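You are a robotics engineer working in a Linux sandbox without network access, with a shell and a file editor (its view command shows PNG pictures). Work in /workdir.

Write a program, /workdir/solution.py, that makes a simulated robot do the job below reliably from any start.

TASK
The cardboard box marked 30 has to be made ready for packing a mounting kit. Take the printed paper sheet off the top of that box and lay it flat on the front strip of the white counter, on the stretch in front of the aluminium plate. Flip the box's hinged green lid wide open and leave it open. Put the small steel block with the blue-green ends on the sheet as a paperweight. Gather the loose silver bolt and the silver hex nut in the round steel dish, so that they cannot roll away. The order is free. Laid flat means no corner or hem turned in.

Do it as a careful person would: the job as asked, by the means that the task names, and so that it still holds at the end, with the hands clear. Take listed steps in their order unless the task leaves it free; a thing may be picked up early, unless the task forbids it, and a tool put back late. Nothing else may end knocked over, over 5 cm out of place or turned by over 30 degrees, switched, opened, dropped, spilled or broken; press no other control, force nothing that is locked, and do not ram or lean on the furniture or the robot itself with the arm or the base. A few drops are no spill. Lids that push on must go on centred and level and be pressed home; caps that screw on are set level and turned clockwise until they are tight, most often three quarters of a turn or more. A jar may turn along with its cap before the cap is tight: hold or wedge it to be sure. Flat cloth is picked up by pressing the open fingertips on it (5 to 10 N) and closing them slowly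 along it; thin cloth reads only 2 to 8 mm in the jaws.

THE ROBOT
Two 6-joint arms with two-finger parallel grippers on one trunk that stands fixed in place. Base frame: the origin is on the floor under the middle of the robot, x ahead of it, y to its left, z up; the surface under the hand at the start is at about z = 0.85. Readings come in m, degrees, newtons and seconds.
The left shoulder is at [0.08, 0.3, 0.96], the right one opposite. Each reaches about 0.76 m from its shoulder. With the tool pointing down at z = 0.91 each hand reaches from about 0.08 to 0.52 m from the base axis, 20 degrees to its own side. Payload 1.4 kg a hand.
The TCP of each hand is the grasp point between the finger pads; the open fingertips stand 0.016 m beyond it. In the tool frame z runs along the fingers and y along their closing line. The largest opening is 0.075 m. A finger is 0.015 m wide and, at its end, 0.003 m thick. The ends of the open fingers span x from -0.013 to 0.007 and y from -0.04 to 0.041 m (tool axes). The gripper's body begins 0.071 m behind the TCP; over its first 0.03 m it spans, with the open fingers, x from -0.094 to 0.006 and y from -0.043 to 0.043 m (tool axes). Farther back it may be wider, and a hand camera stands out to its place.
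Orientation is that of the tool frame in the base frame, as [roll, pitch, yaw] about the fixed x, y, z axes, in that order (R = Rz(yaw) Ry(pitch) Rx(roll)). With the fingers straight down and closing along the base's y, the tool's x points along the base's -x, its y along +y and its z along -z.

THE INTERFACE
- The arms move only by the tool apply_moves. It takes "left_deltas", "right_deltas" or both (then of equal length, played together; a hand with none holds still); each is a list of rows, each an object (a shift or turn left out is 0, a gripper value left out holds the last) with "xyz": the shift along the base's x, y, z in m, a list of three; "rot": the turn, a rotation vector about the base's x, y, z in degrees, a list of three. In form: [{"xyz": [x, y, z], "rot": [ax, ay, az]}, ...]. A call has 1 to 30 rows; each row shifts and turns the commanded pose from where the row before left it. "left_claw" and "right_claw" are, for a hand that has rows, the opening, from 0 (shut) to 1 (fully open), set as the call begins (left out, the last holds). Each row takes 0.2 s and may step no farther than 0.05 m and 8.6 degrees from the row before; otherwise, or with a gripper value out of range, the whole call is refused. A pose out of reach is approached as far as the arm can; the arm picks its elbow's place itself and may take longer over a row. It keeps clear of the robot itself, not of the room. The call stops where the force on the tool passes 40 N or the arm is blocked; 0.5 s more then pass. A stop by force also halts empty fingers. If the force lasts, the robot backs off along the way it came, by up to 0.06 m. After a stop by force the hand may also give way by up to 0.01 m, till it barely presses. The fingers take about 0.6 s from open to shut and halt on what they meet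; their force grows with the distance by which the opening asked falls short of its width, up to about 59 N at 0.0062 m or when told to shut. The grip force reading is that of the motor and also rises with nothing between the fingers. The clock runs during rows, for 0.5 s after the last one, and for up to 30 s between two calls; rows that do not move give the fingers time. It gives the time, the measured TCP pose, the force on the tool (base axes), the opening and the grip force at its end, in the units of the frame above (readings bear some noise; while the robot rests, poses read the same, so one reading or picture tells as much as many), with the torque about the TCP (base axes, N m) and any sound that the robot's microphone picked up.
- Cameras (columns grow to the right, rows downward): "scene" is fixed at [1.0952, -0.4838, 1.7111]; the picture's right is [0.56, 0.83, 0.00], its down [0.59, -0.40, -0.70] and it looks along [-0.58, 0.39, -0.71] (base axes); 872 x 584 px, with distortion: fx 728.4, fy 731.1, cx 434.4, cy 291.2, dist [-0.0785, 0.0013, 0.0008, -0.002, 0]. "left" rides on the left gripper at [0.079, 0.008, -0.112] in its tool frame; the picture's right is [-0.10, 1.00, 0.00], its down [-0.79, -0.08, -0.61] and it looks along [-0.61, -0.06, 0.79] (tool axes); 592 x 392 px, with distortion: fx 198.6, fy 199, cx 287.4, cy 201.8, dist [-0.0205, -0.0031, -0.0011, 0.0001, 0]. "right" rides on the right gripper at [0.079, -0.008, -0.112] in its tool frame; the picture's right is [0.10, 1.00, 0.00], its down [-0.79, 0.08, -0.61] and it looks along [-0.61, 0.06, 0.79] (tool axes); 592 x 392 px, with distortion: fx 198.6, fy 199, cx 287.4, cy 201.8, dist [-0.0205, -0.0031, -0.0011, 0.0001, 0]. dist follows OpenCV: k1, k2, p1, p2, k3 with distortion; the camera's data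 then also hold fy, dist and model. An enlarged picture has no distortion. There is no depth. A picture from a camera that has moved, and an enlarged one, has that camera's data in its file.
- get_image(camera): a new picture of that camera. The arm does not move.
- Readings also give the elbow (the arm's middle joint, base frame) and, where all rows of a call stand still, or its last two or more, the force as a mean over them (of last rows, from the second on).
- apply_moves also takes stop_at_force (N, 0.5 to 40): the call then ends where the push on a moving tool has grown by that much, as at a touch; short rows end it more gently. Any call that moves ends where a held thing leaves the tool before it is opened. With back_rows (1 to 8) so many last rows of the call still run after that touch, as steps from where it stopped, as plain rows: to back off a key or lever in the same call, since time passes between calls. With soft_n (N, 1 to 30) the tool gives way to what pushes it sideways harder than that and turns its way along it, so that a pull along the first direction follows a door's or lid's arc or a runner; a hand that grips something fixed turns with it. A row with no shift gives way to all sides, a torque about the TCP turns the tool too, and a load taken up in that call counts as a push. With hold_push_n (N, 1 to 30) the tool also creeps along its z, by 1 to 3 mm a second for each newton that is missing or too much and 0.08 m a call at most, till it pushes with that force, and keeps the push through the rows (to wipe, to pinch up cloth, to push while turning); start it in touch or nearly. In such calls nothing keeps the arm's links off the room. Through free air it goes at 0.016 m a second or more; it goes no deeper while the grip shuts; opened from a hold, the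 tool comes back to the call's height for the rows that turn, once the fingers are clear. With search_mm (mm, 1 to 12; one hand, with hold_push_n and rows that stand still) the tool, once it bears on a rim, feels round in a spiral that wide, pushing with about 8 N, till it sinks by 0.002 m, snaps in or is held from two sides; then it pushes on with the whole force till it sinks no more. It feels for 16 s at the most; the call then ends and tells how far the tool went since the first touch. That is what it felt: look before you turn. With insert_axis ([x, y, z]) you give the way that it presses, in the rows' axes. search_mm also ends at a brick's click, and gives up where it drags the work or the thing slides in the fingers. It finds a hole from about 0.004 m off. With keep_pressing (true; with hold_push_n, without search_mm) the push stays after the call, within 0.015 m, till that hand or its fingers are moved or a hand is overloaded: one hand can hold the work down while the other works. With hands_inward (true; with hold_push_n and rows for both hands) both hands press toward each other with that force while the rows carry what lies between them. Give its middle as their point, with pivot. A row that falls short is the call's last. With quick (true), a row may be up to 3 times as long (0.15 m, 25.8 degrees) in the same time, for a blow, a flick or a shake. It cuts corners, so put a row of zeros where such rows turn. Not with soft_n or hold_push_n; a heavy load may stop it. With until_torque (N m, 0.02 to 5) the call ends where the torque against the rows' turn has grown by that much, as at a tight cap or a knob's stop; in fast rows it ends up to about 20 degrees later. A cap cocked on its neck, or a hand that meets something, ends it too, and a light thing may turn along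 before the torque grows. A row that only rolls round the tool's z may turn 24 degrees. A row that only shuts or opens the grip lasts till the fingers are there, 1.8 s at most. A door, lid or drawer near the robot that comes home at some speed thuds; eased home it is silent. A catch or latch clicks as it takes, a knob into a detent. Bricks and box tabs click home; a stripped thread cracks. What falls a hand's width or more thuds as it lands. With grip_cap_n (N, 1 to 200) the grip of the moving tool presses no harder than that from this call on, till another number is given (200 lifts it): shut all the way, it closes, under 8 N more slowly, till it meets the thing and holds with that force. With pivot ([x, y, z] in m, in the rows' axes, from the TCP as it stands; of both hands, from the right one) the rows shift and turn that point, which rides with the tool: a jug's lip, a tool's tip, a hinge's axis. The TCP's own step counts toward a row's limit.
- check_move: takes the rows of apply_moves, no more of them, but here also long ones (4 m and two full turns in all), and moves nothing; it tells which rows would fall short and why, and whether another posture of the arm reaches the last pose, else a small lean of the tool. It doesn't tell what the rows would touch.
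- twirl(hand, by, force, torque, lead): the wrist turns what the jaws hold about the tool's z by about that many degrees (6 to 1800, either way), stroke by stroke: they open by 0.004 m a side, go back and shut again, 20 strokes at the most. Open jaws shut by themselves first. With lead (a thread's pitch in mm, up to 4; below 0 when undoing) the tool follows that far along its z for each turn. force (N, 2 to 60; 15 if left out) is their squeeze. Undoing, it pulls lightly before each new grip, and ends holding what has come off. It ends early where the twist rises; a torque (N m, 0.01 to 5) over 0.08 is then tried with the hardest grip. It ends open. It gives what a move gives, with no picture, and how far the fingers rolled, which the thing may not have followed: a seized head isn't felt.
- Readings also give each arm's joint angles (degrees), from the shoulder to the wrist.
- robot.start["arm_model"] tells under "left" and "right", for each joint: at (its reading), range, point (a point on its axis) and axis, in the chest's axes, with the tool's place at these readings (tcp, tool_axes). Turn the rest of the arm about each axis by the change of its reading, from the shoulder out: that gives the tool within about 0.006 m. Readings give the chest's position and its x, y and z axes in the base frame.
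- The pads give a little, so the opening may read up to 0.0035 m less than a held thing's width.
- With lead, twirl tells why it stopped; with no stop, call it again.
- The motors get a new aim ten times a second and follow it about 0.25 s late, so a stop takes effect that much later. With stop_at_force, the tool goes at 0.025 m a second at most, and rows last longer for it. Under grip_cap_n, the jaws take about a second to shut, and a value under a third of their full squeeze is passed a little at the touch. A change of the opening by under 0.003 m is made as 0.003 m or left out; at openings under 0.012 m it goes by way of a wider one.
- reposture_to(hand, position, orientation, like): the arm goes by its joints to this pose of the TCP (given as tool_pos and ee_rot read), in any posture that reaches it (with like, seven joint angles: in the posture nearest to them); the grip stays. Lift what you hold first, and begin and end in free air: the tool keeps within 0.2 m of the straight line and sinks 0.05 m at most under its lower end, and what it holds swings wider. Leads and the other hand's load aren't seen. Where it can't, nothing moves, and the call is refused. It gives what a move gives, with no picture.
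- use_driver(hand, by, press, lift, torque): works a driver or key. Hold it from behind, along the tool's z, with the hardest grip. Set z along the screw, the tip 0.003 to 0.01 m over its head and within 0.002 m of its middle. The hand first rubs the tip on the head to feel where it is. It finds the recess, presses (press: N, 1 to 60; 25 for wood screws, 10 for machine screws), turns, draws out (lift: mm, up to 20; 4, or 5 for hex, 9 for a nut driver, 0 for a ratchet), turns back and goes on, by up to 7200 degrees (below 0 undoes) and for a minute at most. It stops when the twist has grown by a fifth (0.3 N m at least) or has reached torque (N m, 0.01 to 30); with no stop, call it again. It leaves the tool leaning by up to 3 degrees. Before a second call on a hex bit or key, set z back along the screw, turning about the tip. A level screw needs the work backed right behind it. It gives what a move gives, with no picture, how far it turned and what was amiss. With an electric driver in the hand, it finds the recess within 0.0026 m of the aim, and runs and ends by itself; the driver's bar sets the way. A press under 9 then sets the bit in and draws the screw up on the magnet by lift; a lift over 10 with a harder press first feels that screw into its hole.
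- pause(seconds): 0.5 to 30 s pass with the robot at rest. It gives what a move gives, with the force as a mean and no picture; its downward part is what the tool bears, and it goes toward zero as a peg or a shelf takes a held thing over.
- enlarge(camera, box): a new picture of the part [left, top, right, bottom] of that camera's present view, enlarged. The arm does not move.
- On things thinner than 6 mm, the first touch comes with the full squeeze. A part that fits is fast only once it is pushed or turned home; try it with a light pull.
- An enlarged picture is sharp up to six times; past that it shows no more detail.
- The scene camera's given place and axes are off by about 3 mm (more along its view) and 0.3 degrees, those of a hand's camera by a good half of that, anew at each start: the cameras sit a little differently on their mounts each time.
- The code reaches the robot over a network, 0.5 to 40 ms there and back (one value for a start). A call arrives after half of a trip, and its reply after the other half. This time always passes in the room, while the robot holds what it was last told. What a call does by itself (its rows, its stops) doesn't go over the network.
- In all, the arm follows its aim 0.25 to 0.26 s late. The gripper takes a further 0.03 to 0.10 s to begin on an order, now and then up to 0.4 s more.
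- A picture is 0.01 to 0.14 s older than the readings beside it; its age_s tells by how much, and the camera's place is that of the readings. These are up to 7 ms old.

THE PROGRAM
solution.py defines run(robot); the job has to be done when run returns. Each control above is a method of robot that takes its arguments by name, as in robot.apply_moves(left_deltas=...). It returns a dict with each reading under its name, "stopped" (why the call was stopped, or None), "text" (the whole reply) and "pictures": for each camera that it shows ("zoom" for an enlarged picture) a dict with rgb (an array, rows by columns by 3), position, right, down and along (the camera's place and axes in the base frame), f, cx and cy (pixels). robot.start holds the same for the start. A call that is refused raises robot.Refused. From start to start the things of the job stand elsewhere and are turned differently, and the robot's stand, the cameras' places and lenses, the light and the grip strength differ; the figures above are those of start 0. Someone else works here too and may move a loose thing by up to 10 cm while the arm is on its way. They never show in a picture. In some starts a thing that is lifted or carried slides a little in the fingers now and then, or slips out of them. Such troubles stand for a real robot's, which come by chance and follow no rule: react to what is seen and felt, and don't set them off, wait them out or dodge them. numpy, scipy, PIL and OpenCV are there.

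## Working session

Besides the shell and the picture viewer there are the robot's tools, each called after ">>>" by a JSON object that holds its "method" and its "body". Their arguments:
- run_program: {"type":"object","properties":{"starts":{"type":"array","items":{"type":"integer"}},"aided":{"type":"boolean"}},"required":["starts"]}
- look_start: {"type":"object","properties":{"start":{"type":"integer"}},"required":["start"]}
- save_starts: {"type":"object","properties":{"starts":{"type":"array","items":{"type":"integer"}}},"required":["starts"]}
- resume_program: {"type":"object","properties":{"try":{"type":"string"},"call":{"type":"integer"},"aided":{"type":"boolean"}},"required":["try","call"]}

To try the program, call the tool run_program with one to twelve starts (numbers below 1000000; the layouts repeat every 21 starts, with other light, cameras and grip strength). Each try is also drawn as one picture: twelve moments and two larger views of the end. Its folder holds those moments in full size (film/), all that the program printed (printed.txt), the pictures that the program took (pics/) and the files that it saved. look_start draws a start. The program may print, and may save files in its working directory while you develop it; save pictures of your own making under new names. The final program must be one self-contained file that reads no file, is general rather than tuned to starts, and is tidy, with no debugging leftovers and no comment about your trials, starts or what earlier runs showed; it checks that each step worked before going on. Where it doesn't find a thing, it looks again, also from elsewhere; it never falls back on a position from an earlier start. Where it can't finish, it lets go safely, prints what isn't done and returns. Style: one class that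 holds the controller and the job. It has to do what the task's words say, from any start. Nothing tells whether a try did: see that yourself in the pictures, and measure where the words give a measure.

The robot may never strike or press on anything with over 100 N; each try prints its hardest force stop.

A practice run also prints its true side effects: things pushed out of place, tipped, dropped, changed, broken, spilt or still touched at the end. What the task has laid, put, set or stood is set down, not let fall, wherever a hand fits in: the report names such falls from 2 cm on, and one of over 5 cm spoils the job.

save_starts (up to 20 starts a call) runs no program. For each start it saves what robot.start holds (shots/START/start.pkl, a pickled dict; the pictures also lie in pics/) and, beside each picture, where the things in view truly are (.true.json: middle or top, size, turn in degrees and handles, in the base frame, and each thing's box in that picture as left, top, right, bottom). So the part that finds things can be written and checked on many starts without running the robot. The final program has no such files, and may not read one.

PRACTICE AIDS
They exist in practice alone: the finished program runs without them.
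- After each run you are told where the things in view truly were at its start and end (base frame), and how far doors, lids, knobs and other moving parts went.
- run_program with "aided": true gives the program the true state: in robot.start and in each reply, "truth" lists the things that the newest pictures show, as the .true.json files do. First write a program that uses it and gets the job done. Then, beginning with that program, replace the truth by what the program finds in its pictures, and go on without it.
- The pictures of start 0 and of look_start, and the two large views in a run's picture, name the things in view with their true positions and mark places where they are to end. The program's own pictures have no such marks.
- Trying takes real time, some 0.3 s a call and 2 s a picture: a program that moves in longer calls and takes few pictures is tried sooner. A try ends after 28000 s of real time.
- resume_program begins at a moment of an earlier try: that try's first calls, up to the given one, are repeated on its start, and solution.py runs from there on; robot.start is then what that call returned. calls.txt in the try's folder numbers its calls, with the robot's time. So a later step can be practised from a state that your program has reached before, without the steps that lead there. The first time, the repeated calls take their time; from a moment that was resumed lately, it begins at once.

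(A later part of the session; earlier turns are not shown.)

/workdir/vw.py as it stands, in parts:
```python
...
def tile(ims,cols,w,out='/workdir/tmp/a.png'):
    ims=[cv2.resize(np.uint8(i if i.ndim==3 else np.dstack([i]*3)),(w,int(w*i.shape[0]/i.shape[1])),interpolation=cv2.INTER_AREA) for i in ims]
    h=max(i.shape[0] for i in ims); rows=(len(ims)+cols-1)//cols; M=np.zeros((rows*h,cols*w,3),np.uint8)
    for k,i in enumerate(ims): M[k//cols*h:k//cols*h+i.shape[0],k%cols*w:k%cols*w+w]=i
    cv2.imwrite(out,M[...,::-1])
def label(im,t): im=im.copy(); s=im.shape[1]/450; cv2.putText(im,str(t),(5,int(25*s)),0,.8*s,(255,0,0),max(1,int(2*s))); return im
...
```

```bash
cd /workdir && grep -n enlarge runs/080_start201/calls.txt | head -50 | tr '\n' ';' ; ls runs/080_start201/pics | head -80 | tr '\n' ' '; cat vw.py | head -40; cat lg.sh; cat tmp/wrap.py
```

```text
7:7 11.0 s enlarge;8:8 13.3 s enlarge;9:9 15.1 s enlarge;10:10 15.1 s enlarge;11:11 15.2 s enlarge;12:12 15.3 s enlarge;13:13 15.4 s enlarge;14:14 16.0 s enlarge;15:15 16.6 s enlarge;16:16 17.2 s enlarge;19:19 25.1 s enlarge;27:27 31.0 s enlarge;33:33 39.8 s enlarge;46:46 51.3 s enlarge;50:50 57.7 s enlarge;51:51 57.8 s enlarge;52:52 57.9 s enlarge;53:53 58.0 s enlarge;54:54 58.1 s enlarge;55:55 58.2 s enlarge;58:58 66.1 s enlarge;63:63 69.7 s enlarge;74:74 78.0 s enlarge;82:82 84.5 s enlarge;91:91 98.9 s enlarge;92:92 99.0 s enlarge;95:95 107.0 s enlarge;97:97 108.0 s enlarge;106:106 114.2 s enlarge;115:115 128.9 s enlarge;116:116 129.0 s enlarge;119:119 138.1 s enlarge;127:127 143.6 s enlarge;149:149 171.3 s enlarge;153:153 181.3 s enlarge;161:161 186.8 s enlarge;167:167 195.5 s enlarge;181:181 207.5 s enlarge;185:185 214.5 s enlarge;186:186 214.6 s enlarge;187:187 216.4 s enlarge;188:188 216.8 s enlarge;189:189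 217.2 s enlarge;190:190 217.6 s enlarge;191:191 217.8 s enlarge;193:193 224.5 s enlarge;194:194 226.2 s enlarge;215:215 246.7 s enlarge;234:234 265.4 s enlarge;237:237 270.5 s enlarge;000_left.json 000_left.png 000_right.json 000_right.png 000_scene.json 000_scene.png 008_zoom.json 008_zoom.png 009_zoom.json 009_zoom.png 011_zoom.json 011_zoom.png 012_zoom.json 012_zoom.png 013_zoom.json 013_zoom.png 014_zoom.json 014_zoom.png 015_zoom.json 015_zoom.png 016_zoom.json 016_zoom.png 017_zoom.json 017_zoom.png 018_zoom.json 018_zoom.png 022_zoom.json 022_zoom.png 031_zoom.json 031_zoom.png 038_zoom.json 038_zoom.png 053_zoom.json 053_zoom.png 059_zoom.json 059_zoom.png 060_zoom.json 060_zoom.png 061_zoom.json 061_zoom.png 062_zoom.json 062_zoom.png 063_zoom.json 063_zoom.png 064_zoom.json 064_zoom.png 068_zoom.json 068_zoom.png 073_zoom.json 073_zoom.png 086_zoom.json 086_zoom.png 095_zoom.json 095_zoom.png 107_zoom.json 107_zoom.png 108_zoom.json 108_zoom.png 112_zoom.json 112_zoom.png 114_zoom.json 114_zoom.png 124_zoom.json 124_zoom.png 135_zoom.json 135_zoom.png 136_zoom.json 136_zoom.png 140_zoom.json 140_zoom.png 148_zoom.json 148_zoom.png 174_zoom.json 174_zoom.png 179_zoom.json 179_zoom.png 187_zoom.json 187_zoom.png 194_zoom.json 194_zoom.png import pickle,glob,cv2,numpy as np,sys
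from job import *
def load(run): return pickle.load(open(glob.glob(f'/workdir/runs/{run}*/views.pkl')[0],'rb'))
def rgb(v): return cv2.imdecode(v['jpg'],1)
def view(v):
    im=rgb(v); return develop(im,v['projection'],np.unpackbits(v['hidden'])[:im.shape[0]*im.shape[1]].reshape(im.shape[:2])>0)
def tile(ims,cols,w,out='/workdir/tmp/a.png'):
    ims=[cv2.resize(np.uint8(i if i.ndim==3 else np.dstack([i]*3)),(w,int(w*i.shape[0]/i.shape[1])),interpolation=cv2.INTER_AREA) for i in ims]
    h=max(i.shape[0] for i in ims); rows=(len(ims)+cols-1)//cols; M=np.zeros((rows*h,cols*w,3),np.uint8)
    for k,i in enumerate(ims): M[k//cols*h:k//cols*h+i.shape[0],k%cols*w:k%cols*w+w]=i
    cv2.imwrite(out,M[...,::-1])
def label(im,t): im=im.copy(); s=im.shape[1]/450; cv2.putText(im,str(t),(5,int(25*s)),0,.8*s,(255,0,0),max(1,int(2*s))); return im
if __name__=='__main__':
    ims=[]
    for a in sys.argv[3:]:
        run,ns=a.split(':'); V={v['n']:v for v in load(run)}
        ims+=[label(rgb(V[int(n)]),f'{run}#{n}') for n in ns.split(',')]
    tile(ims,int(sys.argv[1]),int(sys.argv[2]))
#!/bin/bash
# lg.sh run from to [pattern to drop]
awk -v a=$2 -v b=$3 '{n=substr($1,2)+0; if(n>=a&&n<=b)print}' runs/$1*/log.txt | grep -Ev "${4:-^$}" | sed 's/  */ /g'
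import sys; sys.path.insert(0,'/workdir')
import devjob,job
def run(robot): devjob.main(robot)
```

View /workdir/runs/080_start201/film.png

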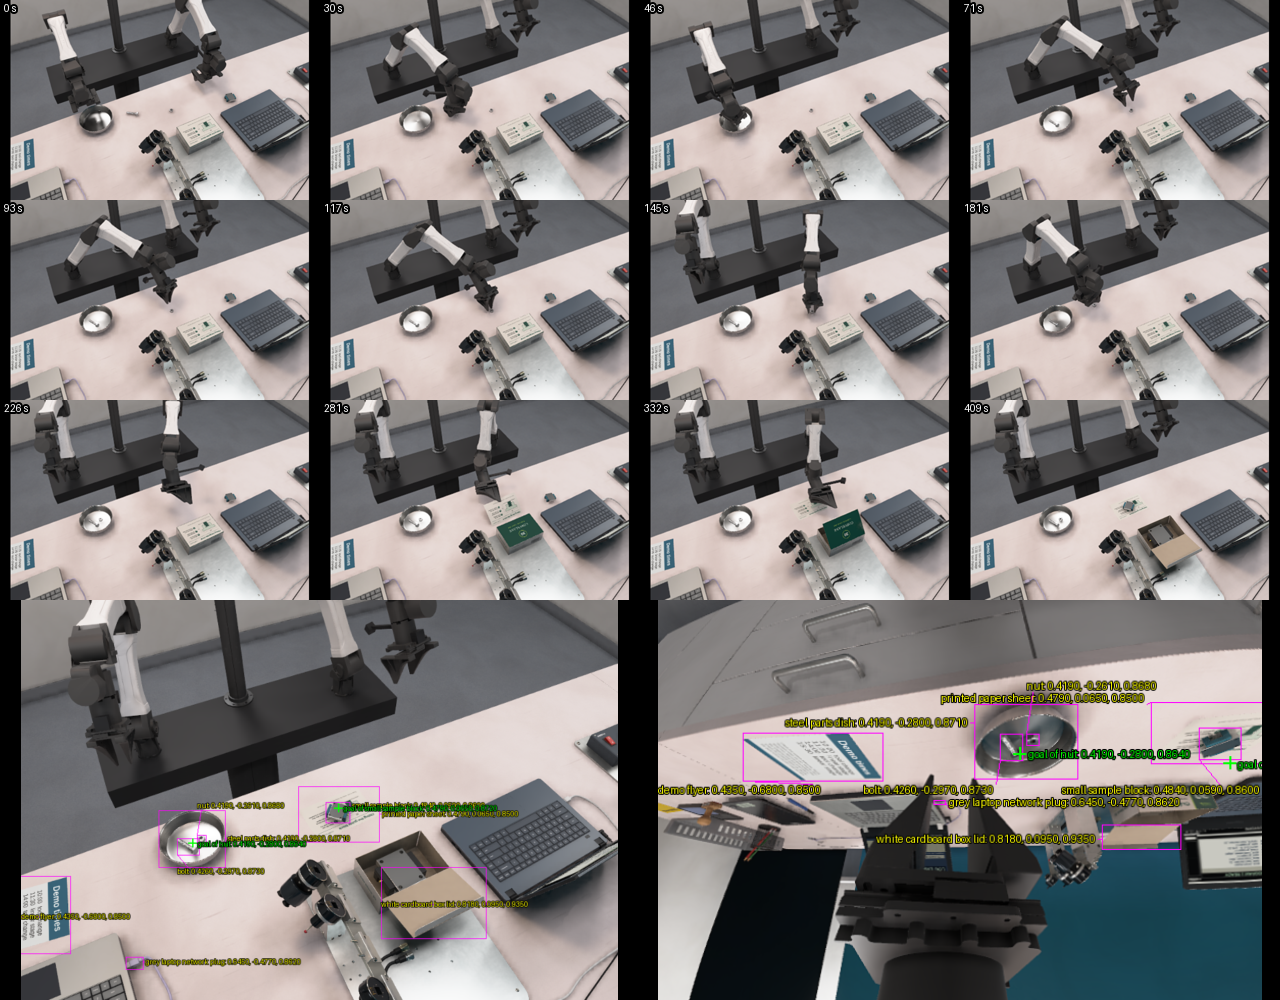

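```bash
cd /workdir && python3 - <<'E'
import cv2,numpy as np
from vw import tile,label
ims=[label(cv2.imread(f'runs/080_start201/pics/{n:03d}_zoom.png')[...,::-1].copy(),n) for n in (64,68,73,86,95,108,112,114,124,136,140,148)]
tile(ims,4,420)
E
sed -n 56,130p runs/080_start201/calls.txt | awk '{printf "%s:%s%s ",$1,$2,substr($4,1,1)}'
```

```text
56:64.8a 57:66.1a 58:66.1e 59:67.5a 60:68.2a 61:68.9a 62:69.7a 63:69.7e 64:71.0a 65:72.3a 66:73.0a 67:73.8a 68:74.5a 69:75.2a 70:75.9a 71:76.6a 72:77.3a 73:78.0a 74:78.0e 75:79.6a 76:80.9a 77:81.6a 78:82.3a 79:83.1a 80:83.8a 81:84.5a 82:84.5e 83:85.9a 84:87.2a 85:88.7a 86:90.2a 87:91.7a 88:92.6a 89:93.5a 90:98.9a 91:98.9e 92:99.0e 93:105.7a 94:107.0a 95:107.0e 96:108.0a 97:108.0e 98:109.2a 99:109.9a 100:110.6a 101:111.3a 102:112.0a 103:112.7a 104:113.4a 105:114.1a 106:114.2e 107:115.5a 108:117.2a 109:118.8a 110:120.3a 111:121.8a 112:122.7a 113:123.6a 114:128.9a 115:128.9e 116:129.0e 117:136.8a 118:138.1a 119:138.1e 120:139.3a 121:140.0a 122:140.7a 123:141.4a 124:142.1a 125:142.8a 126:143.6a 127:143.6e 128:144.9a 129:146.4a 130:147.9a 
```

View /workdir/tmp/a.png

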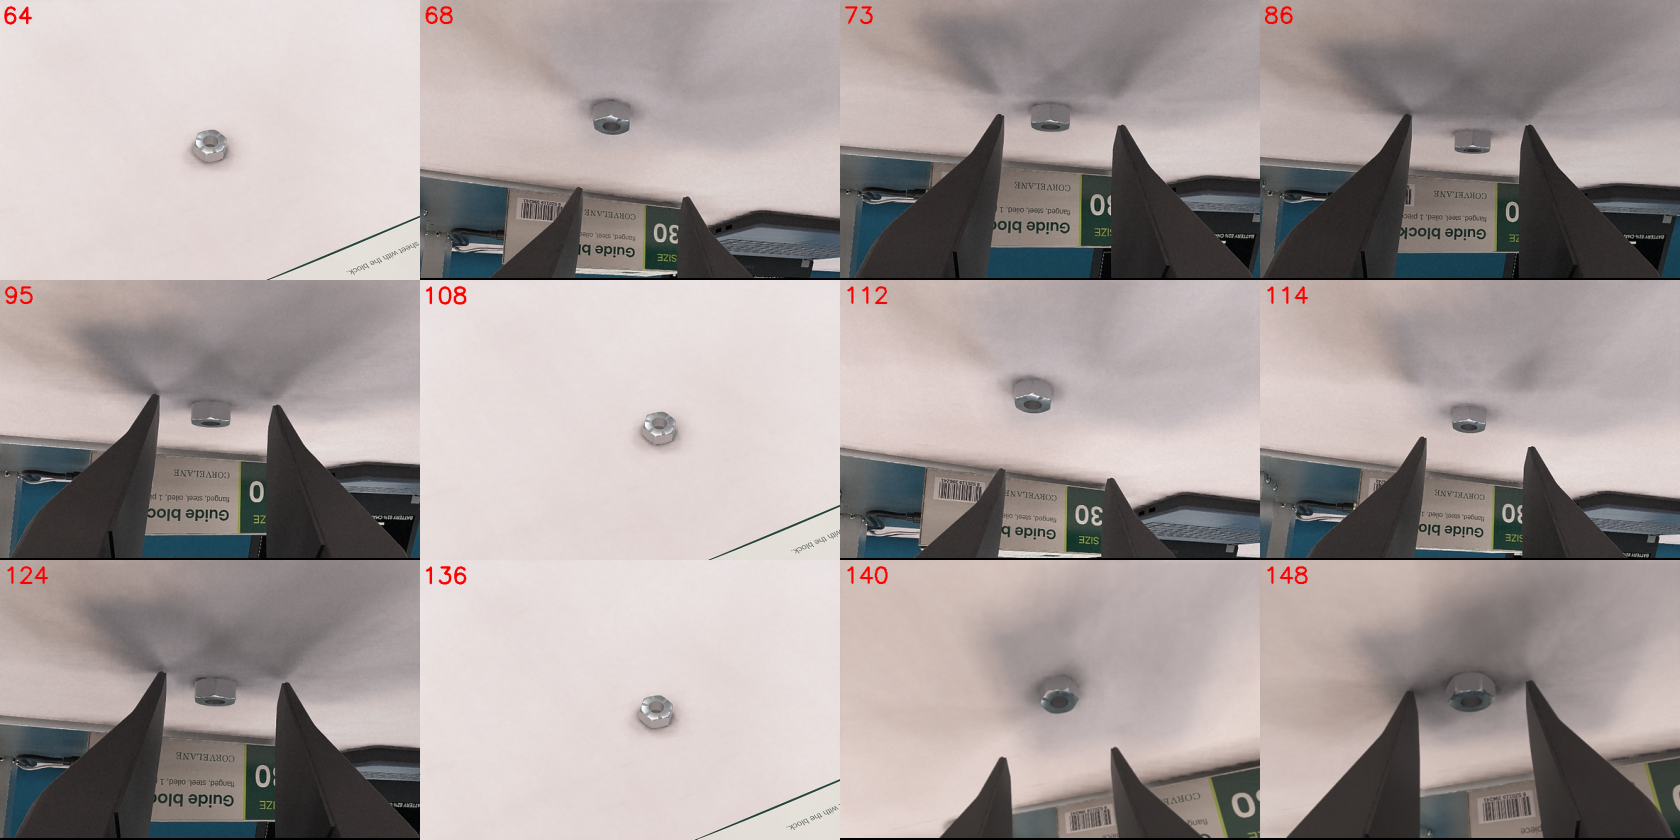

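```bash
cd /workdir && cat devjob.py | head -120; ls runs | sed 's/_start.*//' | uniq -c | tail -32 | tr '\n' ' '
```

```text
import sys,pickle,time,os,traceback,json; sys.path.insert(0,'/workdir')
import job
from job import *
NAMES={'nut':'nut','bolt':'bolt','block':'small sample block','dish':'steel parts dish','sheet':'printed paper sheet','box':'white cardboard box','lid':'white cardboard box lid'}
def mm(v): return '['+' '.join(f'{x*1000:.0f}' for x in np.ravel(v))+']'
LIMIT=7
class Abort(Exception): pass
class Proxy:
    def __init__(s,r):
        s.r=r; s.Refused=r.Refused; s.T={}; s.n=0; s.pics=[]; s.start=r.start; s.resumed=r.start['clock']>0.3; s.fresh=None
        if s.resumed:
            n=os.getcwd().split('start')[-1]; s.start=pickle.load(open(f'/workdir/tmp/start{n}.pkl','rb'))
            s.fresh=r.pause(seconds=0.5)
        else:
            n=os.getcwd().split('start')[-1]; pickle.dump({k:v for k,v in r.start.items() if k!='truth'},open(f'/workdir/tmp/start{n}.pkl','wb'))
        s.note(r.start)
    def note(s,rep):
        for t in rep.get('truth',[]): s.T[t['name']]=t
    def __getattr__(s,name):
        def f(**k):
            rep=getattr(s.r,name)(**k); s.n+=1; s.note(rep); s.last=rep; return rep
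        return f
class Dev(Job):
    only=None
    def __init__(s,robot):
        s.f=open('log.txt','w'); s.views=[]; s.t0=time.time()
        super().__init__(Proxy(robot))
        if s.robot.fresh:
            s.now.update(s.robot.fresh); s.aim={h:s.pose(h) for h in HANDS}
    def log(s,*a,show=False):
        print(f'#{s.robot.n}',*a,file=s.f,flush=True)
        if show: print(f'#{s.robot.n}',*a)
    def true(s,kind): return s.robot.T.get(NAMES[kind])
    def follow(s,hand,poses,step=0.02,opening=None):
        who=[f.name for f in traceback.extract_stack()[-4:-1] if f.name not in('nudge','wrap','track')][-1]
        try: super().follow(hand,poses,step,opening)
        finally:
            p=s.pose(hand); s.log(' ',who,hand[0],'aim',mm(s.aim[hand][:3,3]),'at',' '.join(f'{x*1000:.1f}' for x in p[:3,3]),'rot',np.round(Rotation.from_matrix(p[:3,:3]@s.aim[hand][:3,:3].T).as_rotvec(degrees=True),1),'op %.1f'%(1000*s.now[hand+'_opening']),'F',np.round(s.now[hand+'_contact_force']).astype(int))
    def look(s,camera,point,radius,screens=()):
        v=super().look(camera,point,radius,screens); pic=s.robot.last['pictures']['zoom']
        s.views.append(dict(n=s.robot.n,camera=camera,who=[f.name for f in traceback.extract_stack()[-5:-1]],jpg=cv2.imencode('.png',pic['rgb'])[1],projection=v.projection,hidden=np.packbits(np.isnan(v.grey)),point=point,radius=radius,
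            truth={k:s.true(k) for k in NAMES},things=dict(s.things),pose=s.pose(camera) if camera in HANDS else None))
        return v
    def glimpse(s,camera,kind,centre,radius,expected=None):
        out=super().glimpse(camera,kind,centre,radius,expected); t=s.true(kind); s.views[-1].update(kind=kind,centre=centre,search=radius)
        s.log('glimpse',camera,kind,radius,'; '.join(f'{sc:.2f} {mm(p[:3,3])} {heading(p):.0f}' for sc,p in out[:3]),'| true',t and (mm(t['centre']),t.get('yaw')))
        return out
    def align(s,hand):
        old=job.fit; sc=[]
        def f(*a): r=old(*a); sc.insert(0,r[0]); return r
        job.fit=f
        try: super().align(hand)
        finally:
            job.fit=old; t=s.true('box'); l=s.true('lid')
            s.log('align',hand,'%.2f'%sc[0],'dz',mm(s.error[hand][2,3]),np.round(Rotation.from_matrix(s.error[hand][:3,:3]).as_rotvec(degrees=True),1),'box',mm(s.things['box'][:2,3]),'%.1f'%heading(s.things['box']),'| true',t and (mm(t['centre'][:2]),t['yaw']+90),l and l['now'])
    def overhang(s,hand):
        o=super().overhang(hand); t=s.true('sheet'); s.log('overhang',mm(o),'yaw %.1f'%heading(s.things['sheet']),t and (mm(t['centre']),t.get('lies_open')),s.true('box') and mm(s.true('box')['centre'])); return o
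    def plan_grasp(s,kind,goals):
        c,h,g=super().plan_grasp(kind,goals)
        if c<np.inf: s.log('grasp',kind,h,mm(g[:3,3]),'tilt %.0f lean %.0f yaw %.0f cost %.0f'%(np.degrees(np.arccos(-g[2,2])),np.degrees(np.arcsin(g[2,1])),heading(g),c))
        return c,h,g
    def achieve(s,done,act,tries):
        name=getattr(act,'__name__',None) or act.args[0]
        if s.only and name not in s.only: return True
        ok=super().achieve(done,act,tries); s.log('STEP',name,ok,'t=%.0f real=%.0f'%(s.now['clock'],time.time()-s.t0),show=not ok); return ok
    def finish(s):
        pickle.dump(s.views,open('views.pkl','wb'))
def main(robot,cls=Dev,only=None):
    d=cls(robot); d.only=only
    cnt=[0]
    def pr(*a):
        d.log(*a,show=True); cnt[0]+=a[0].startswith('Starting')
        if cnt[0]>=LIMIT or time.time()-d.t0>1500: raise Abort()
    job.print=pr
    real=job.lid_angle
    def lid(view,box):
        t=d.true('lid'); 
        try: a=real(view,box)
        except NotImplementedError: a=t['now']
        d.log('lid',a,'true',t and (t['now'],mm(t['pivot']))); return a
    job.lid_angle=lid
    try: d.run()
    except Abort: print('dev abort')
    finally: d.finish()
     10 049       1 050       1 051       1 052       1 053       1 054       1 055       1 056       1 057       1 058       8 059       1 060       1 061       1 062       1 063       1 064       1 065       3 066       1 067       1 068       1 069       1 070       1 071       2 072       1 073       1 074       1 075       1 076       1 077       8 078      10 079      12 080 
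```

```bash
cd /workdir && grep -n "nut" runs/078_start159/log.txt | sed 's/  */ /g' | cut -c1-230 | head -40
```

```text
54:#52 glimpse scene nut 0.19 0.92 [507 62 850] 0; 0.47 [644 263 850] 0; 0.37 [680 264 850] 0 | true ('[507 60 854]', -102.0)
55:#53 glimpse scene nut 0.19 0.54 [666 -163 850] 0; 0.40 [638 -164 850] 0; 0.37 [708 -55 850] 0 | true ('[507 60 854]', -102.0)
56:#54 glimpse scene nut 0.19 0.46 [701 611 850] 0; 0.42 [707 297 850] 0; 0.29 [581 347 850] 0 | true ('[507 60 854]', -102.0)
57:#55 glimpse scene nut 0.015 0.97 [507 62 850] 0 | true ('[507 60 854]', -102.0)
58:#55 grasp nut right [502 57 866] tilt 35 lean 0 yaw -135 cost 67
61:#58 glimpse right nut 0.04 0.94 [501 45 850] 0 | true ('[507 60 854]', -102.0)
67:#64 glimpse right nut 0.03 0.60 [494 36 850] 0 | true ('[507 60 854]', -102.0)
78:#75 glimpse right nut 0.03 0.71 [505 48 850] 0 | true ('[507 60 854]', -102.0)
87:#84 glimpse right nut 0.03 0.59 [506 49 850] 0 | true ('[507 60 854]', -102.0)
92:#88 Starting a step afresh: the nut is not between the fingers.
98:#94 glimpse scene nut 0.03 0.95 [524 77 850] 0 | true ('[524 75 854]', -97.0)
99:#94 grasp nut right [520 70 865] tilt 40 lean 0 yaw -120 cost 85
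100:#94 grasp nut left [520 80 867] tilt 25 lean 0 yaw 135 cost 33
101:#94 grasp nut left [520 79 867] tilt 25 lean 0 yaw 150 cost 37
104:#97 glimpse left nut 0.04 0.78 [524 77 850] 0 | true ('[524 75 854]', -97.0)
112:#105 glimpse left nut 0.03 0.93 [524 78 850] 0 | true ('[524 75 854]', -97.0)
135:#128 glimpse scene nut 0.03 0.97 [404 -87 850] 0 | true ('[402 -88 854]', -111.0)
136:#128 grasp nut right [403 -87 866] tilt 5 lean 0 yaw 165 cost 22
139:#131 glimpse right nut 0.04 0.88 [404 -97 850] 0 | true ('[402 -88 854]', -111.0)
146:#138 glimpse right nut 0.03 0.85 [401 -96 850] 0 | true ('[402 -88 854]', -111.0)
164:#156 glimpse right nut 0.04 0.94 [414 -306 864] 0; 0.51 [390 -279 864] 0; 0.49 [430 -261 864] 0 | true ('[418 -304 868]', -144.0)
169:#160 STEP nut True t=181 real=281
315:#298 STEP nut True t=370 real=684
```

```bash
cd /workdir && cat > t_nut.py <<'E'
import glob,re,sys,collections
rows=[]
for f in sorted(glob.glob('runs/*/log.txt')):
    if int(f.split('/')[1][:3])<int(sys.argv[1]): continue
    L=open(f).read().splitlines()
    pend=[]; cur=None
    for l in L:
        m=re.search(r'grasp (nut|bolt|block) (\w+) \[(.*?)\] tilt (\d+) lean (-?\d+) yaw (-?\d+) cost (\d+)',l)
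        if m:
            pend.append(m.groups()); continue
        m=re.search(r'#\d+\s+travel (\w) aim \[(.*?)\]',l)
        if m and pend:
            x,y,z=map(int,m.group(2).split())
            c=[p for p in pend if p[1][0]==m.group(1) and abs(int(p[2].split()[0])-x)<3 and abs(int(p[2].split()[1])-y)<3]
            if c: cur=dict(run=f.split('/')[1],g=c[0],res='?',downs=0); rows.append(cur)
            pend=[]
        if cur and cur['res']=='?':
            if re.search(r'glimpse (left|right) \w+ 0.03 ',l): cur['downs']+=1
            if 'afresh' in l: cur['res']=l.split('afresh: ')[1][:40]
            elif re.search(r'#\d+\s+(set_down|release)',l): cur['res']='ok'
for kind in sys.argv[2:]:
    R=[r for r in rows if r['g'][0]==kind]
    by=collections.defaultdict(list)
    for r in R: by[int(r['g'][3])].append(r)
    print(kind)
    for t in sorted(by): print(' tilt',t,'n',len(by[t]),'cost',sorted(int(r['g'][6]) for r in by[t]),'downs %.1f'%(sum(r['downs'] for r in by[t])/len(by[t])),[(r['run'],r['g'][6],r['res']) for r in by[t] if r['res']!='ok'])
E
python3 t_nut.py 38 nut bolt block
```

```text
nut
 tilt 0 n 4 cost [20, 21, 22, 25] downs 1.0 [('059_start140', '21', 'the nut is not where it was.')]
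 tilt 5 n 7 cost [20, 21, 22, 22, 22, 24, 27] downs 1.0 [('046_start113', '22', 'the nut is not where it was.')]
 tilt 10 n 1 cost [24] downs 2.0 []
 tilt 15 n 5 cost [29, 30, 33, 33, 43] downs 1.4 [('046_start103', '33', 'the nut is not where it was.')]
 tilt 20 n 16 cost [28, 29, 36, 36, 36, 36, 36, 38, 41, 41, 41, 43, 44, 44, 44, 44] downs 1.2 [('047_start112', '44', 'the nut has been moved.'), ('047_start112', '44', 'the nut has been moved.'), ('047_start112', '44', 'the nut has been moved.'), ('047_start112', '44', 'the nut has been moved.'), ('059_start178', '38', 'the nut has been moved.')]
 tilt 25 n 17 cost [33, 42, 42, 42, 46, 46, 47, 47, 47, 47, 48, 48, 48, 51, 52, 53, 58] downs 1.5 [('039_start42', '47', 'the nut is not where it was.'), ('046_start121', '42', 'the nut is not where it was.')]
 tilt 30 n 13 cost [46, 49, 50, 52, 53, 54, 55, 55, 58, 63, 64, 74, 88] downs 2.3 [('047_start109', '55', 'injected slip.')]
 tilt 35 n 7 cost [46, 59, 62, 63, 64, 67, 67] downs 1.7 [('039_start46', '46', 'the nut is not between the fingers.'), ('049_start138', '67', 'the nut has been moved.'), ('078_start159', '67', 'the nut is not between the fingers.')]
 tilt 40 n 5 cost [54, 62, 62, 68, 102] downs 1.0 [('046_start103', '102', 'the nut is not where it was.'), ('049_start129', '62', 'the nut is not where it was.')]
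bolt
 tilt 0 n 3 cost [0, 0, 14] downs 1.0 [('039_start45', '14', 'the right hand was stopped (stopped in r')]
 tilt 5 n 11 cost [6, 6, 6, 7, 7, 8, 8, 8, 9, 9, 11] downs 0.8 [('046_start117', '6', 'the bolt has been moved.'), ('066_start145', '9', 'the bolt is not where it was.')]
 tilt 10 n 19 cost [10, 11, 11, 12, 12, 13, 13, 13, 13, 14, 15, 16, 16, 16, 17, 17, 17, 18, 22] downs 1.0 [('047_start112', '13', 'the bolt is not where it was.'), ('078_start158', '17', 'the bolt is not where it was.')]
 tilt 11 n 1 cost [30] downs 1.0 []
 tilt 14 n 1 cost [175] downs 0.0 [('049_start136', '175', 'the bolt has been moved.')]
 tilt 15 n 6 cost [15, 15, 15, 17, 19, 19] downs 1.0 [('049_start112', '15', 'the bolt has been moved.')]
 tilt 20 n 1 cost [45] downs 1.0 []
 tilt 25 n 3 cost [26, 26, 26] downs 0.7 [('041_start123', '26', 'the bolt is not where it was.')]
 tilt 27 n 1 cost [45] downs 2.0 []
 tilt 30 n 9 cost [32, 34, 34, 40, 41, 43, 59, 59, 152] downs 1.1 [('049_start136', '59', 'the right hand was stopped (stopped in r'), ('049_start136', '152', 'the bolt has been moved.'), ('059_start152', '40', 'the right hand was stopped (stopped in r')]
 tilt 31 n 7 cost [44, 44, 50, 50, 50, 54, 54] downs 1.0 [('046_start115', '50', 'the bolt is not where it was.'), ('059_start157', '54', 'the right hand was stopped (stopped in r')]
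 tilt 33 n 2 cost [57, 66] downs 1.0 [('049_start136', '66', 'the right hand was stopped (stopped in r')]
 tilt 35 n 14 cost [36, 36, 36, 36, 36, 37, 38, 40, 44, 51, 56, 56, 84, 84] downs 0.6 [('039_start46', '36', 'the bolt has been moved.'), ('039_start46', '36', 'the bolt has been moved.'), ('039_start46', '36', 'the bolt has been moved.'), ('039_start46', '36', 'the bolt has been moved.'), ('039_start46', '84', 'the bolt has been moved.'), ('039_start46', '84', 'the bolt has been moved.'), ('059_start151', '51', 'the bolt has been moved.'), ('059_start172', '56', 'the bolt has been moved.')]
 tilt 36 n 1 cost [97] downs 3.0 [('049_start136', '97', 'the bolt is not between the fingers.')]
block
 tilt 0 n 8 cost [5, 5, 5, 5, 5, 5, 6, 7] downs 0.9 [('078_start153', '5', 'the block is not where it was.')]
 tilt 5 n 3 cost [7, 8, 9] downs 0.7 [('039_start47', '8', 'the block is not where it was.')]
 tilt 10 n 12 cost [11, 11, 12, 12, 12, 13, 15, 18, 18, 19, 20, 23] downs 1.1 [('039_start45', '12', 'the left hand was stopped (stopped in ro'), ('039_start45', '18', 'the left hand was stopped (stopped in ro'), ('039_start53', '12', 'the left hand was stopped (stopped in ro')]
 tilt 15 n 18 cost [15, 16, 16, 16, 16, 17, 17, 17, 18, 21, 22, 23, 23, 23, 24, 24, 25, 33] downs 0.9 [('039_start45', '24', 'the block has been moved.'), ('046_start121', '21', 'the left hand was stopped (stopped in ro'), ('049_start137', '17', 'the block is not where it was.')]
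 tilt 20 n 10 cost [22, 22, 22, 25, 26, 26, 26, 27, 30, 44] downs 0.9 [('059_start141', '26', 'the left hand was stopped (stopped in ro'), ('066_start142', '22', 'the block is not where it was.')]
 tilt 25 n 12 cost [28, 29, 29, 43, 44, 44, 44, 44, 44, 44, 48, 48] downs 1.0 []
 tilt 30 n 4 cost [32, 32, 35, 35] downs 1.0 []
 tilt 35 n 2 cost [38, 40] downs 1.0 [('059_start172', '40', 'the left hand was stopped (stopped in ro')]
 tilt 40 n 8 cost [42, 43, 53, 55, 58, 60, 70, 71] downs 2.0 [('078_start155', '70', 'the place for the block is out of reach.')]
```

```bash
cd /workdir && for f in runs/0{46,47,49,59,66,78}_*/log.txt; do echo -n "$(echo $f | cut -d/ -f2 | sed 's/start//'): "; grep -E '^#[0-9]+ lid ' $f | sed -E 's/^#[0-9]+ lid ([0-9]+) true \(([-0-9.]+), .\[([-0-9]+) .*/\1\/\2(\3)/' | tr '\n' ' '; echo; done; grep -n "sweep_lid" runs/078_start154/log.txt | sed 's/  */ /g'
```

```text
046_103: 0/-0.0(701) 45/43.8(712) 165/165.0(712) 
046_113: 0/-0.0(751) 48/45.1(762) 165/157.4(762) 
046_115: 0/0.0(751) 48/43.9(766) 165/165.0(766) 
046_116: 0/-0.0(751) 48/44.5(762) 165/165.0(762) 
046_117: 0/-0.0(751) 45/42.5(765) 165/165.0(765) 
046_119: 0/-0.0(701) 45/43.1(713) 165/165.0(713) 
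046_120: 0/-0.0(701) 48/45.3(713) 165/165.0(713) 
046_121: 0/-0.0(751) 45/42.1(768) 165/165.0(768) 
047_108: 0/-0.0(701) 48/44.1(712) 165/165.0(712) 
047_109: 0/-0.0(751) 48/44.9(764) 165/165.0(764) 
047_110: 0/-0.0(751) 48/45.7(761) 165/165.0(761) 
047_111: 0/-0.0(702) 48/46.0(712) 165/165.0(712) 
047_112: 0/-0.0(701) 48/45.8(708) 162/156.8(708) 
047_114: 0/-0.0(751) 48/45.0(762) 165/165.0(762) 
049_112: 0/-0.0(701) 48/46.2(708) 162/156.9(708) 
049_126: 0/-0.0(701) 51/46.5(709) 165/165.0(709) 
049_129: 0/0.0(701) 45/43.7(711) 165/165.0(711) 
049_130: 0/0.0(751) 48/43.4(765) 165/165.0(765) 
049_131: 0/-0.0(751) 48/46.5(763) 165/165.0(763) 
049_132: 0/0.0(701) 48/45.4(712) 165/165.0(712) 
049_134: 0/0.0(751) 48/44.3(762) 165/165.0(762) 
049_136: 0/-0.0(751) 48/46.3(759) 165/165.0(759) 
049_137: 0/-0.0(751) 48/47.2(758) 165/165.0(758) 
049_138: 0/-0.0(751) 48/45.8(759) 165/165.0(759) 
059_136: 0/0.1(751) 48/45.5(759) 165/165.0(759) 
059_140: 0/-0.0(701) 48/44.8(713) 165/165.0(713) 
059_141: 0/-0.0(701) 48/44.8(712) 165/165.0(712) 
059_151: 0/-0.0(751) 45/43.2(768) 165/165.0(768) 
059_152: 0/-0.0(751) 48/46.6(762) 165/165.0(762) 
059_157: 0/-0.0(751) 48/46.5(762) 165/165.0(762) 
059_172: 0/-0.0(751) 48/44.1(765) 165/165.0(765) 
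059_178: 0/-0.0(751) 48/44.2(769) 165/165.0(769) 
066_142: 0/-0.0(751) 48/43.8(763) 165/165.0(763) 
066_144: 0/-0.0(751) 48/44.1(764) 165/165.0(764) 
066_145: 0/-0.0(701) 45/43.7(710) 165/165.0(710) 
078_147: 0/-0.0(701) 51/47.4(711) 165/165.0(711) 
078_150: 0/-0.0(701) 45/44.4(716) 165/165.0(716) 
078_153: 0/-0.0(702) 48/46.3(713) 165/165.0(713) 
078_154: 0/-0.0(701) 48/46.1(710) 165/159.3(710) 
078_155: 0/-0.0(751) 48/44.9(763) 165/162.2(763) 
078_156: 0/-0.0(752) 48/44.5(764) 165/165.0(764) 
078_158: 0/-0.0(751) 48/45.6(765) 165/165.0(765) 
078_159: 0/-0.0(751) 45/43.1(763) 165/165.0(763) 
187:#180 sweep_lid l aim [555 80 946] at 552.5 75.4 949.1 rot [-1. -0.1 0.4] op 0.0 F [0 0 3]
188:#181 sweep_lid l aim [571 84 940] at 566.4 82.5 944.1 rot [-0.9 -0.2 0.8] op 0.0 F [-3 1 3]
189:#182 sweep_lid l aim [594 83 940] at 589.9 80.5 943.8 rot [-0.9 -0.2 0.9] op 0.0 F [-5 3 2]
190:#183 sweep_lid l aim [625 84 939] at 620.4 81.7 943.2 rot [-0.9 -0.3 1. ] op 0.0 F [-7 3 3]
191:#184 sweep_lid l aim [728 86 943] at 723.9 82.1 951.7 rot [-0.2 -0.6 0.7] op 0.0 F [-10 4 1]
192:#185 sweep_lid l aim [729 86 939] at 726.6 83.4 946.7 rot [-0.3 -1. 0.6] op 0.0 F [-12 5 1]
193:#186 sweep_lid l aim [733 88 930] at 731.0 84.5 938.1 rot [-0.1 -0.9 0.9] op 0.0 F [-9 4 1]
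194:#187 sweep_lid l aim [609 66 980] at 612.3 62.8 976.4 rot [-0.3 0.1 0.2] op 0.0 F [ 8 -4 -2]
```

```bash
cd /workdir; for r in 078_start156 078_start147 078_start150 078_start158; do grep "sweep_lid" runs/$r/log.txt | sed 's/  */ /g' | tail -4; done
```

```text
#180 sweep_lid r aim [776 -60 943] at 774.7 -57.4 957.8 rot [ 1. -1.1 0.4] op 0.0 F [2 1 0]
#181 sweep_lid r aim [778 -61 939] at 775.6 -58.2 950.6 rot [ 1. -0.7 0.5] op 0.0 F [-16 -8 0]
#182 sweep_lid r aim [781 -62 927] at 781.5 -57.3 966.2 rot [ 2.7 -4.5 0.3] op 0.0 F [-8 -2 4]
#183 sweep_lid r aim [657 -71 980] at 655.9 -69.9 978.1 rot [0.5 0.6 0.4] op 0.0 F [10 6 1]
#184 sweep_lid l aim [724 84 943] at 722.1 82.8 954.5 rot [-0.5 -1. -0. ] op 0.0 F [-7 2 1]
#185 sweep_lid l aim [725 84 939] at 724.4 82.6 949.9 rot [-0.5 -0.5 -0.2] op 0.0 F [-9 3 1]
#186 sweep_lid l aim [727 86 927] at 726.4 84.1 939.2 rot [-0.7 -1. -0.2] op 0.0 F [-6 2 2]
#187 sweep_lid l aim [605 66 980] at 605.9 63.8 977.8 rot [-0.2 0.2 -0.3] op 0.0 F [ 8 -4 0]
#185 sweep_lid l aim [736 78 943] at 734.2 75.8 951.9 rot [-0.2 -1.3 0.4] op 0.0 F [-8 4 1]
#186 sweep_lid l aim [737 78 939] at 736.8 75.3 946.6 rot [-0.2 -1. 0.7] op 0.0 F [-8 4 1]
#187 sweep_lid l aim [739 81 930] at 739.3 77.5 936.1 rot [-0.2 -0.8 0.4] op 0.0 F [-14 6 1]
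#188 sweep_lid l aim [617 61 980] at 621.5 60.1 970.4 rot [ 0.1 -0. 0.1] op 0.0 F [ 1 -1 -1]
#196 sweep_lid l aim [782 183 943] at 781.8 180.6 955.3 rot [-0.7 -1.1 -0.1] op 0.0 F [-10 2 -1]
#197 sweep_lid l aim [784 183 939] at 784.8 180.5 949.0 rot [-0.7 -0.7 0. ] op 0.0 F [-14 2 0]
#198 sweep_lid l aim [785 186 928] at 784.8 182.0 939.7 rot [-0.8 -1. -0.2] op 0.0 F [-11 2 0]
#199 sweep_lid l aim [663 166 980] at 666.6 163.6 976.9 rot [-0.3 0.1 -0.3] op 0.0 F [ 5 -1 -3]
```

>>> {"method": "look_start", "body": {"start": 211}}

```text
start 211: the simulator could not run this start; take another
```

```bash
cd /workdir; ls shots | tr '\n' ' '
```

```text
0 10 100 101 102 103 105 108 109 11 110 111 112 113 114 115 116 117 119 12 120 121 123 14 15 16 18 19 3 4 5 6 7 8 9 
```

```bash
cd /workdir; ./lg.sh 078_start155 196 275 'touch|relax|grip ' | cut -c1-170 | head -70
```

```text
#196 glimpse left block 0.03 0.77 [517 132 850] 64; 0.54 [556 127 850] 160 | true ('[520 132 859]', -116.0)
#197 straddle l aim [520 129 912] at 517.6 129.9 902.0 rot [0.1 0.9 0.2] op 75.0 F [-1 -1 -3]
#198 straddle l aim [509 134 873] at 509.4 133.2 880.5 rot [-0.8 -0.7 0.5] op 75.0 F [ 0 -1 3]
#204 glimpse left block 0.03 0.79 [515 134 850] 64 | true ('[520 132 859]', -116.0)
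#205 take l aim [509 134 870] at 508.6 133.5 866.7 rot [-0.3 -0.1 0.4] op 75.0 F [3 0 0]
#206 take l aim [509 134 874] at 508.6 133.7 866.9 rot [-0.3 -0.1 0.4] op 75.0 F [ 3 0 -2]
#207 take l aim [509 133 877] at 506.2 135.7 866.9 rot [-0.2 0.7 0.4] op 75.0 F [-4 0 -2]
#210 take l aim [509 133 917] at 501.8 136.4 899.6 rot [0.5 2.1 0.4] op 49.5 F [ 0 0 -4]
#210 Starting a step afresh: the place for the block is out of reach.
#211 travel l aim [509 141 896] at 504.5 142.5 891.6 rot [0.5 0.7 0.5] op 49.5 F [-7 0 -3]
#226 withdraw l aim [509 142 897] at 505.4 142.6 883.5 rot [0.2 1.5 0.3] op 62.0 F [-4 0 -3]
#227 withdraw l aim [509 142 927] at 507.3 141.6 915.7 rot [0.2 1.2 0.2] op 62.0 F [-1 0 -2]
#228 travel l aim [270 360 1030] at 272.5 359.6 1030.6 rot [-0.1 -0.7 -0.1] op 62.0 F [2 0 2]
#229 glimpse scene sheet 0.11 0.89 [483 -133 851] 4; 0.42 [518 -89 918] 5 | true ('[478 -134 850]', None)
#230 glimpse scene block 0.03 0.87 [513 126 850] 4 | true ('[510 126 859]', -175.0)
#230 grasp block left [505 126 865] tilt 40 lean 0 yaw -176 cost 55
#231 travel l aim [505 126 935] at 497.4 129.7 933.6 rot [-0.2 0.8 0.4] op 75.0 F [-3 3 0]
#232 straddle l aim [505 126 904] at 502.1 126.1 908.1 rot [-0.6 0.1 0.3] op 75.0 F [-3 3 2]
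#233 glimpse left block 0.04 0.80 [514 122 850] 8 | true ('[510 126 859]', -175.0)
#234 straddle l aim [506 121 873] at 503.8 121.7 878.5 rot [-0.5 -0.1 0.2] op 75.0 F [0 1 3]
#239 glimpse left block 0.03 0.83 [501 123 850] 8 | true ('[510 126 859]', -175.0)
#240 straddle l aim [504 122 912] at 499.1 123.9 901.9 rot [0.5 1.3 0.3] op 75.0 F [ 3 -2 -2]
#241 straddle l aim [495 122 873] at 492.4 121.7 878.0 rot [-0.5 -0.2 0.4] op 75.0 F [ 0 -1 2]
#247 glimpse left block 0.03 0.83 [501 123 850] 8 | true ('[510 126 859]', -175.0)
#248 take l aim [493 122 870] at 492.8 122.7 866.6 rot [-0.2 0.1 0.4] op 75.0 F [ 2 -2 -1]
#249 take l aim [493 121 874] at 491.4 122.1 867.1 rot [-0.1 0.3 0.3] op 75.0 F [ 1 -1 -3]
#250 take l aim [494 121 877] at 489.4 122.9 867.5 rot [0.2 0.9 0.4] op 75.0 F [-1 1 -2]
#253 take l aim [494 121 917] at 484.2 124.6 899.6 rot [0.9 2.7 0.6] op 46.4 F [ 0 1 -6]
#254 travel l aim [477 -128 901] at 469.6 -121.2 894.8 rot [0.8 1.1 1.2] op 46.4 F [-6 6 -2]
#255 set_down l aim [477 -128 891] at 470.3 -122.9 890.1 rot [0.5 0.9 1.1] op 46.4 F [1 0 1]
#256 set_down l aim [482 -132 889] at 473.9 -126.0 880.7 rot [0.9 1.3 1.1] op 46.4 F [-7 7 -2]
#257 set_down l aim [484 -134 892] at 477.1 -129.2 886.8 rot [0.6 1. 1.1] op 46.4 F [-8 9 -2]
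#269 set_down l aim [480 -132 925] at 477.5 -130.2 915.8 rot [0.4 0.7 0.8] op 58.3 F [-2 4 -4]
#270 withdraw l aim [480 -132 955] at 477.3 -131.2 958.8 rot [-0.7 -0.4 0.7] op 58.3 F [-10 10 -4]
#271 withdraw l aim [480 -132 985] at 474.6 -129.3 978.9 rot [0.4 0.6 0.7] op 58.3 F [-3 5 -1]
#273 travel l aim [270 360 1030] at 268.8 361.4 1027.2 rot [0. 0. 0.6] op 58.3 F [3 0 2]
#274 glimpse scene sheet 0.11 0.61 [483 -135 851] 6; 0.27 [518 -94 918] 6 | true ('[479 -136 850]', None)
#275 glimpse scene block 0.03 0.74 [502 -142 850] 140 | true ('[498 -143 860]', 138.0)
#275 STEP weight_sheet True t=352 real=675
```

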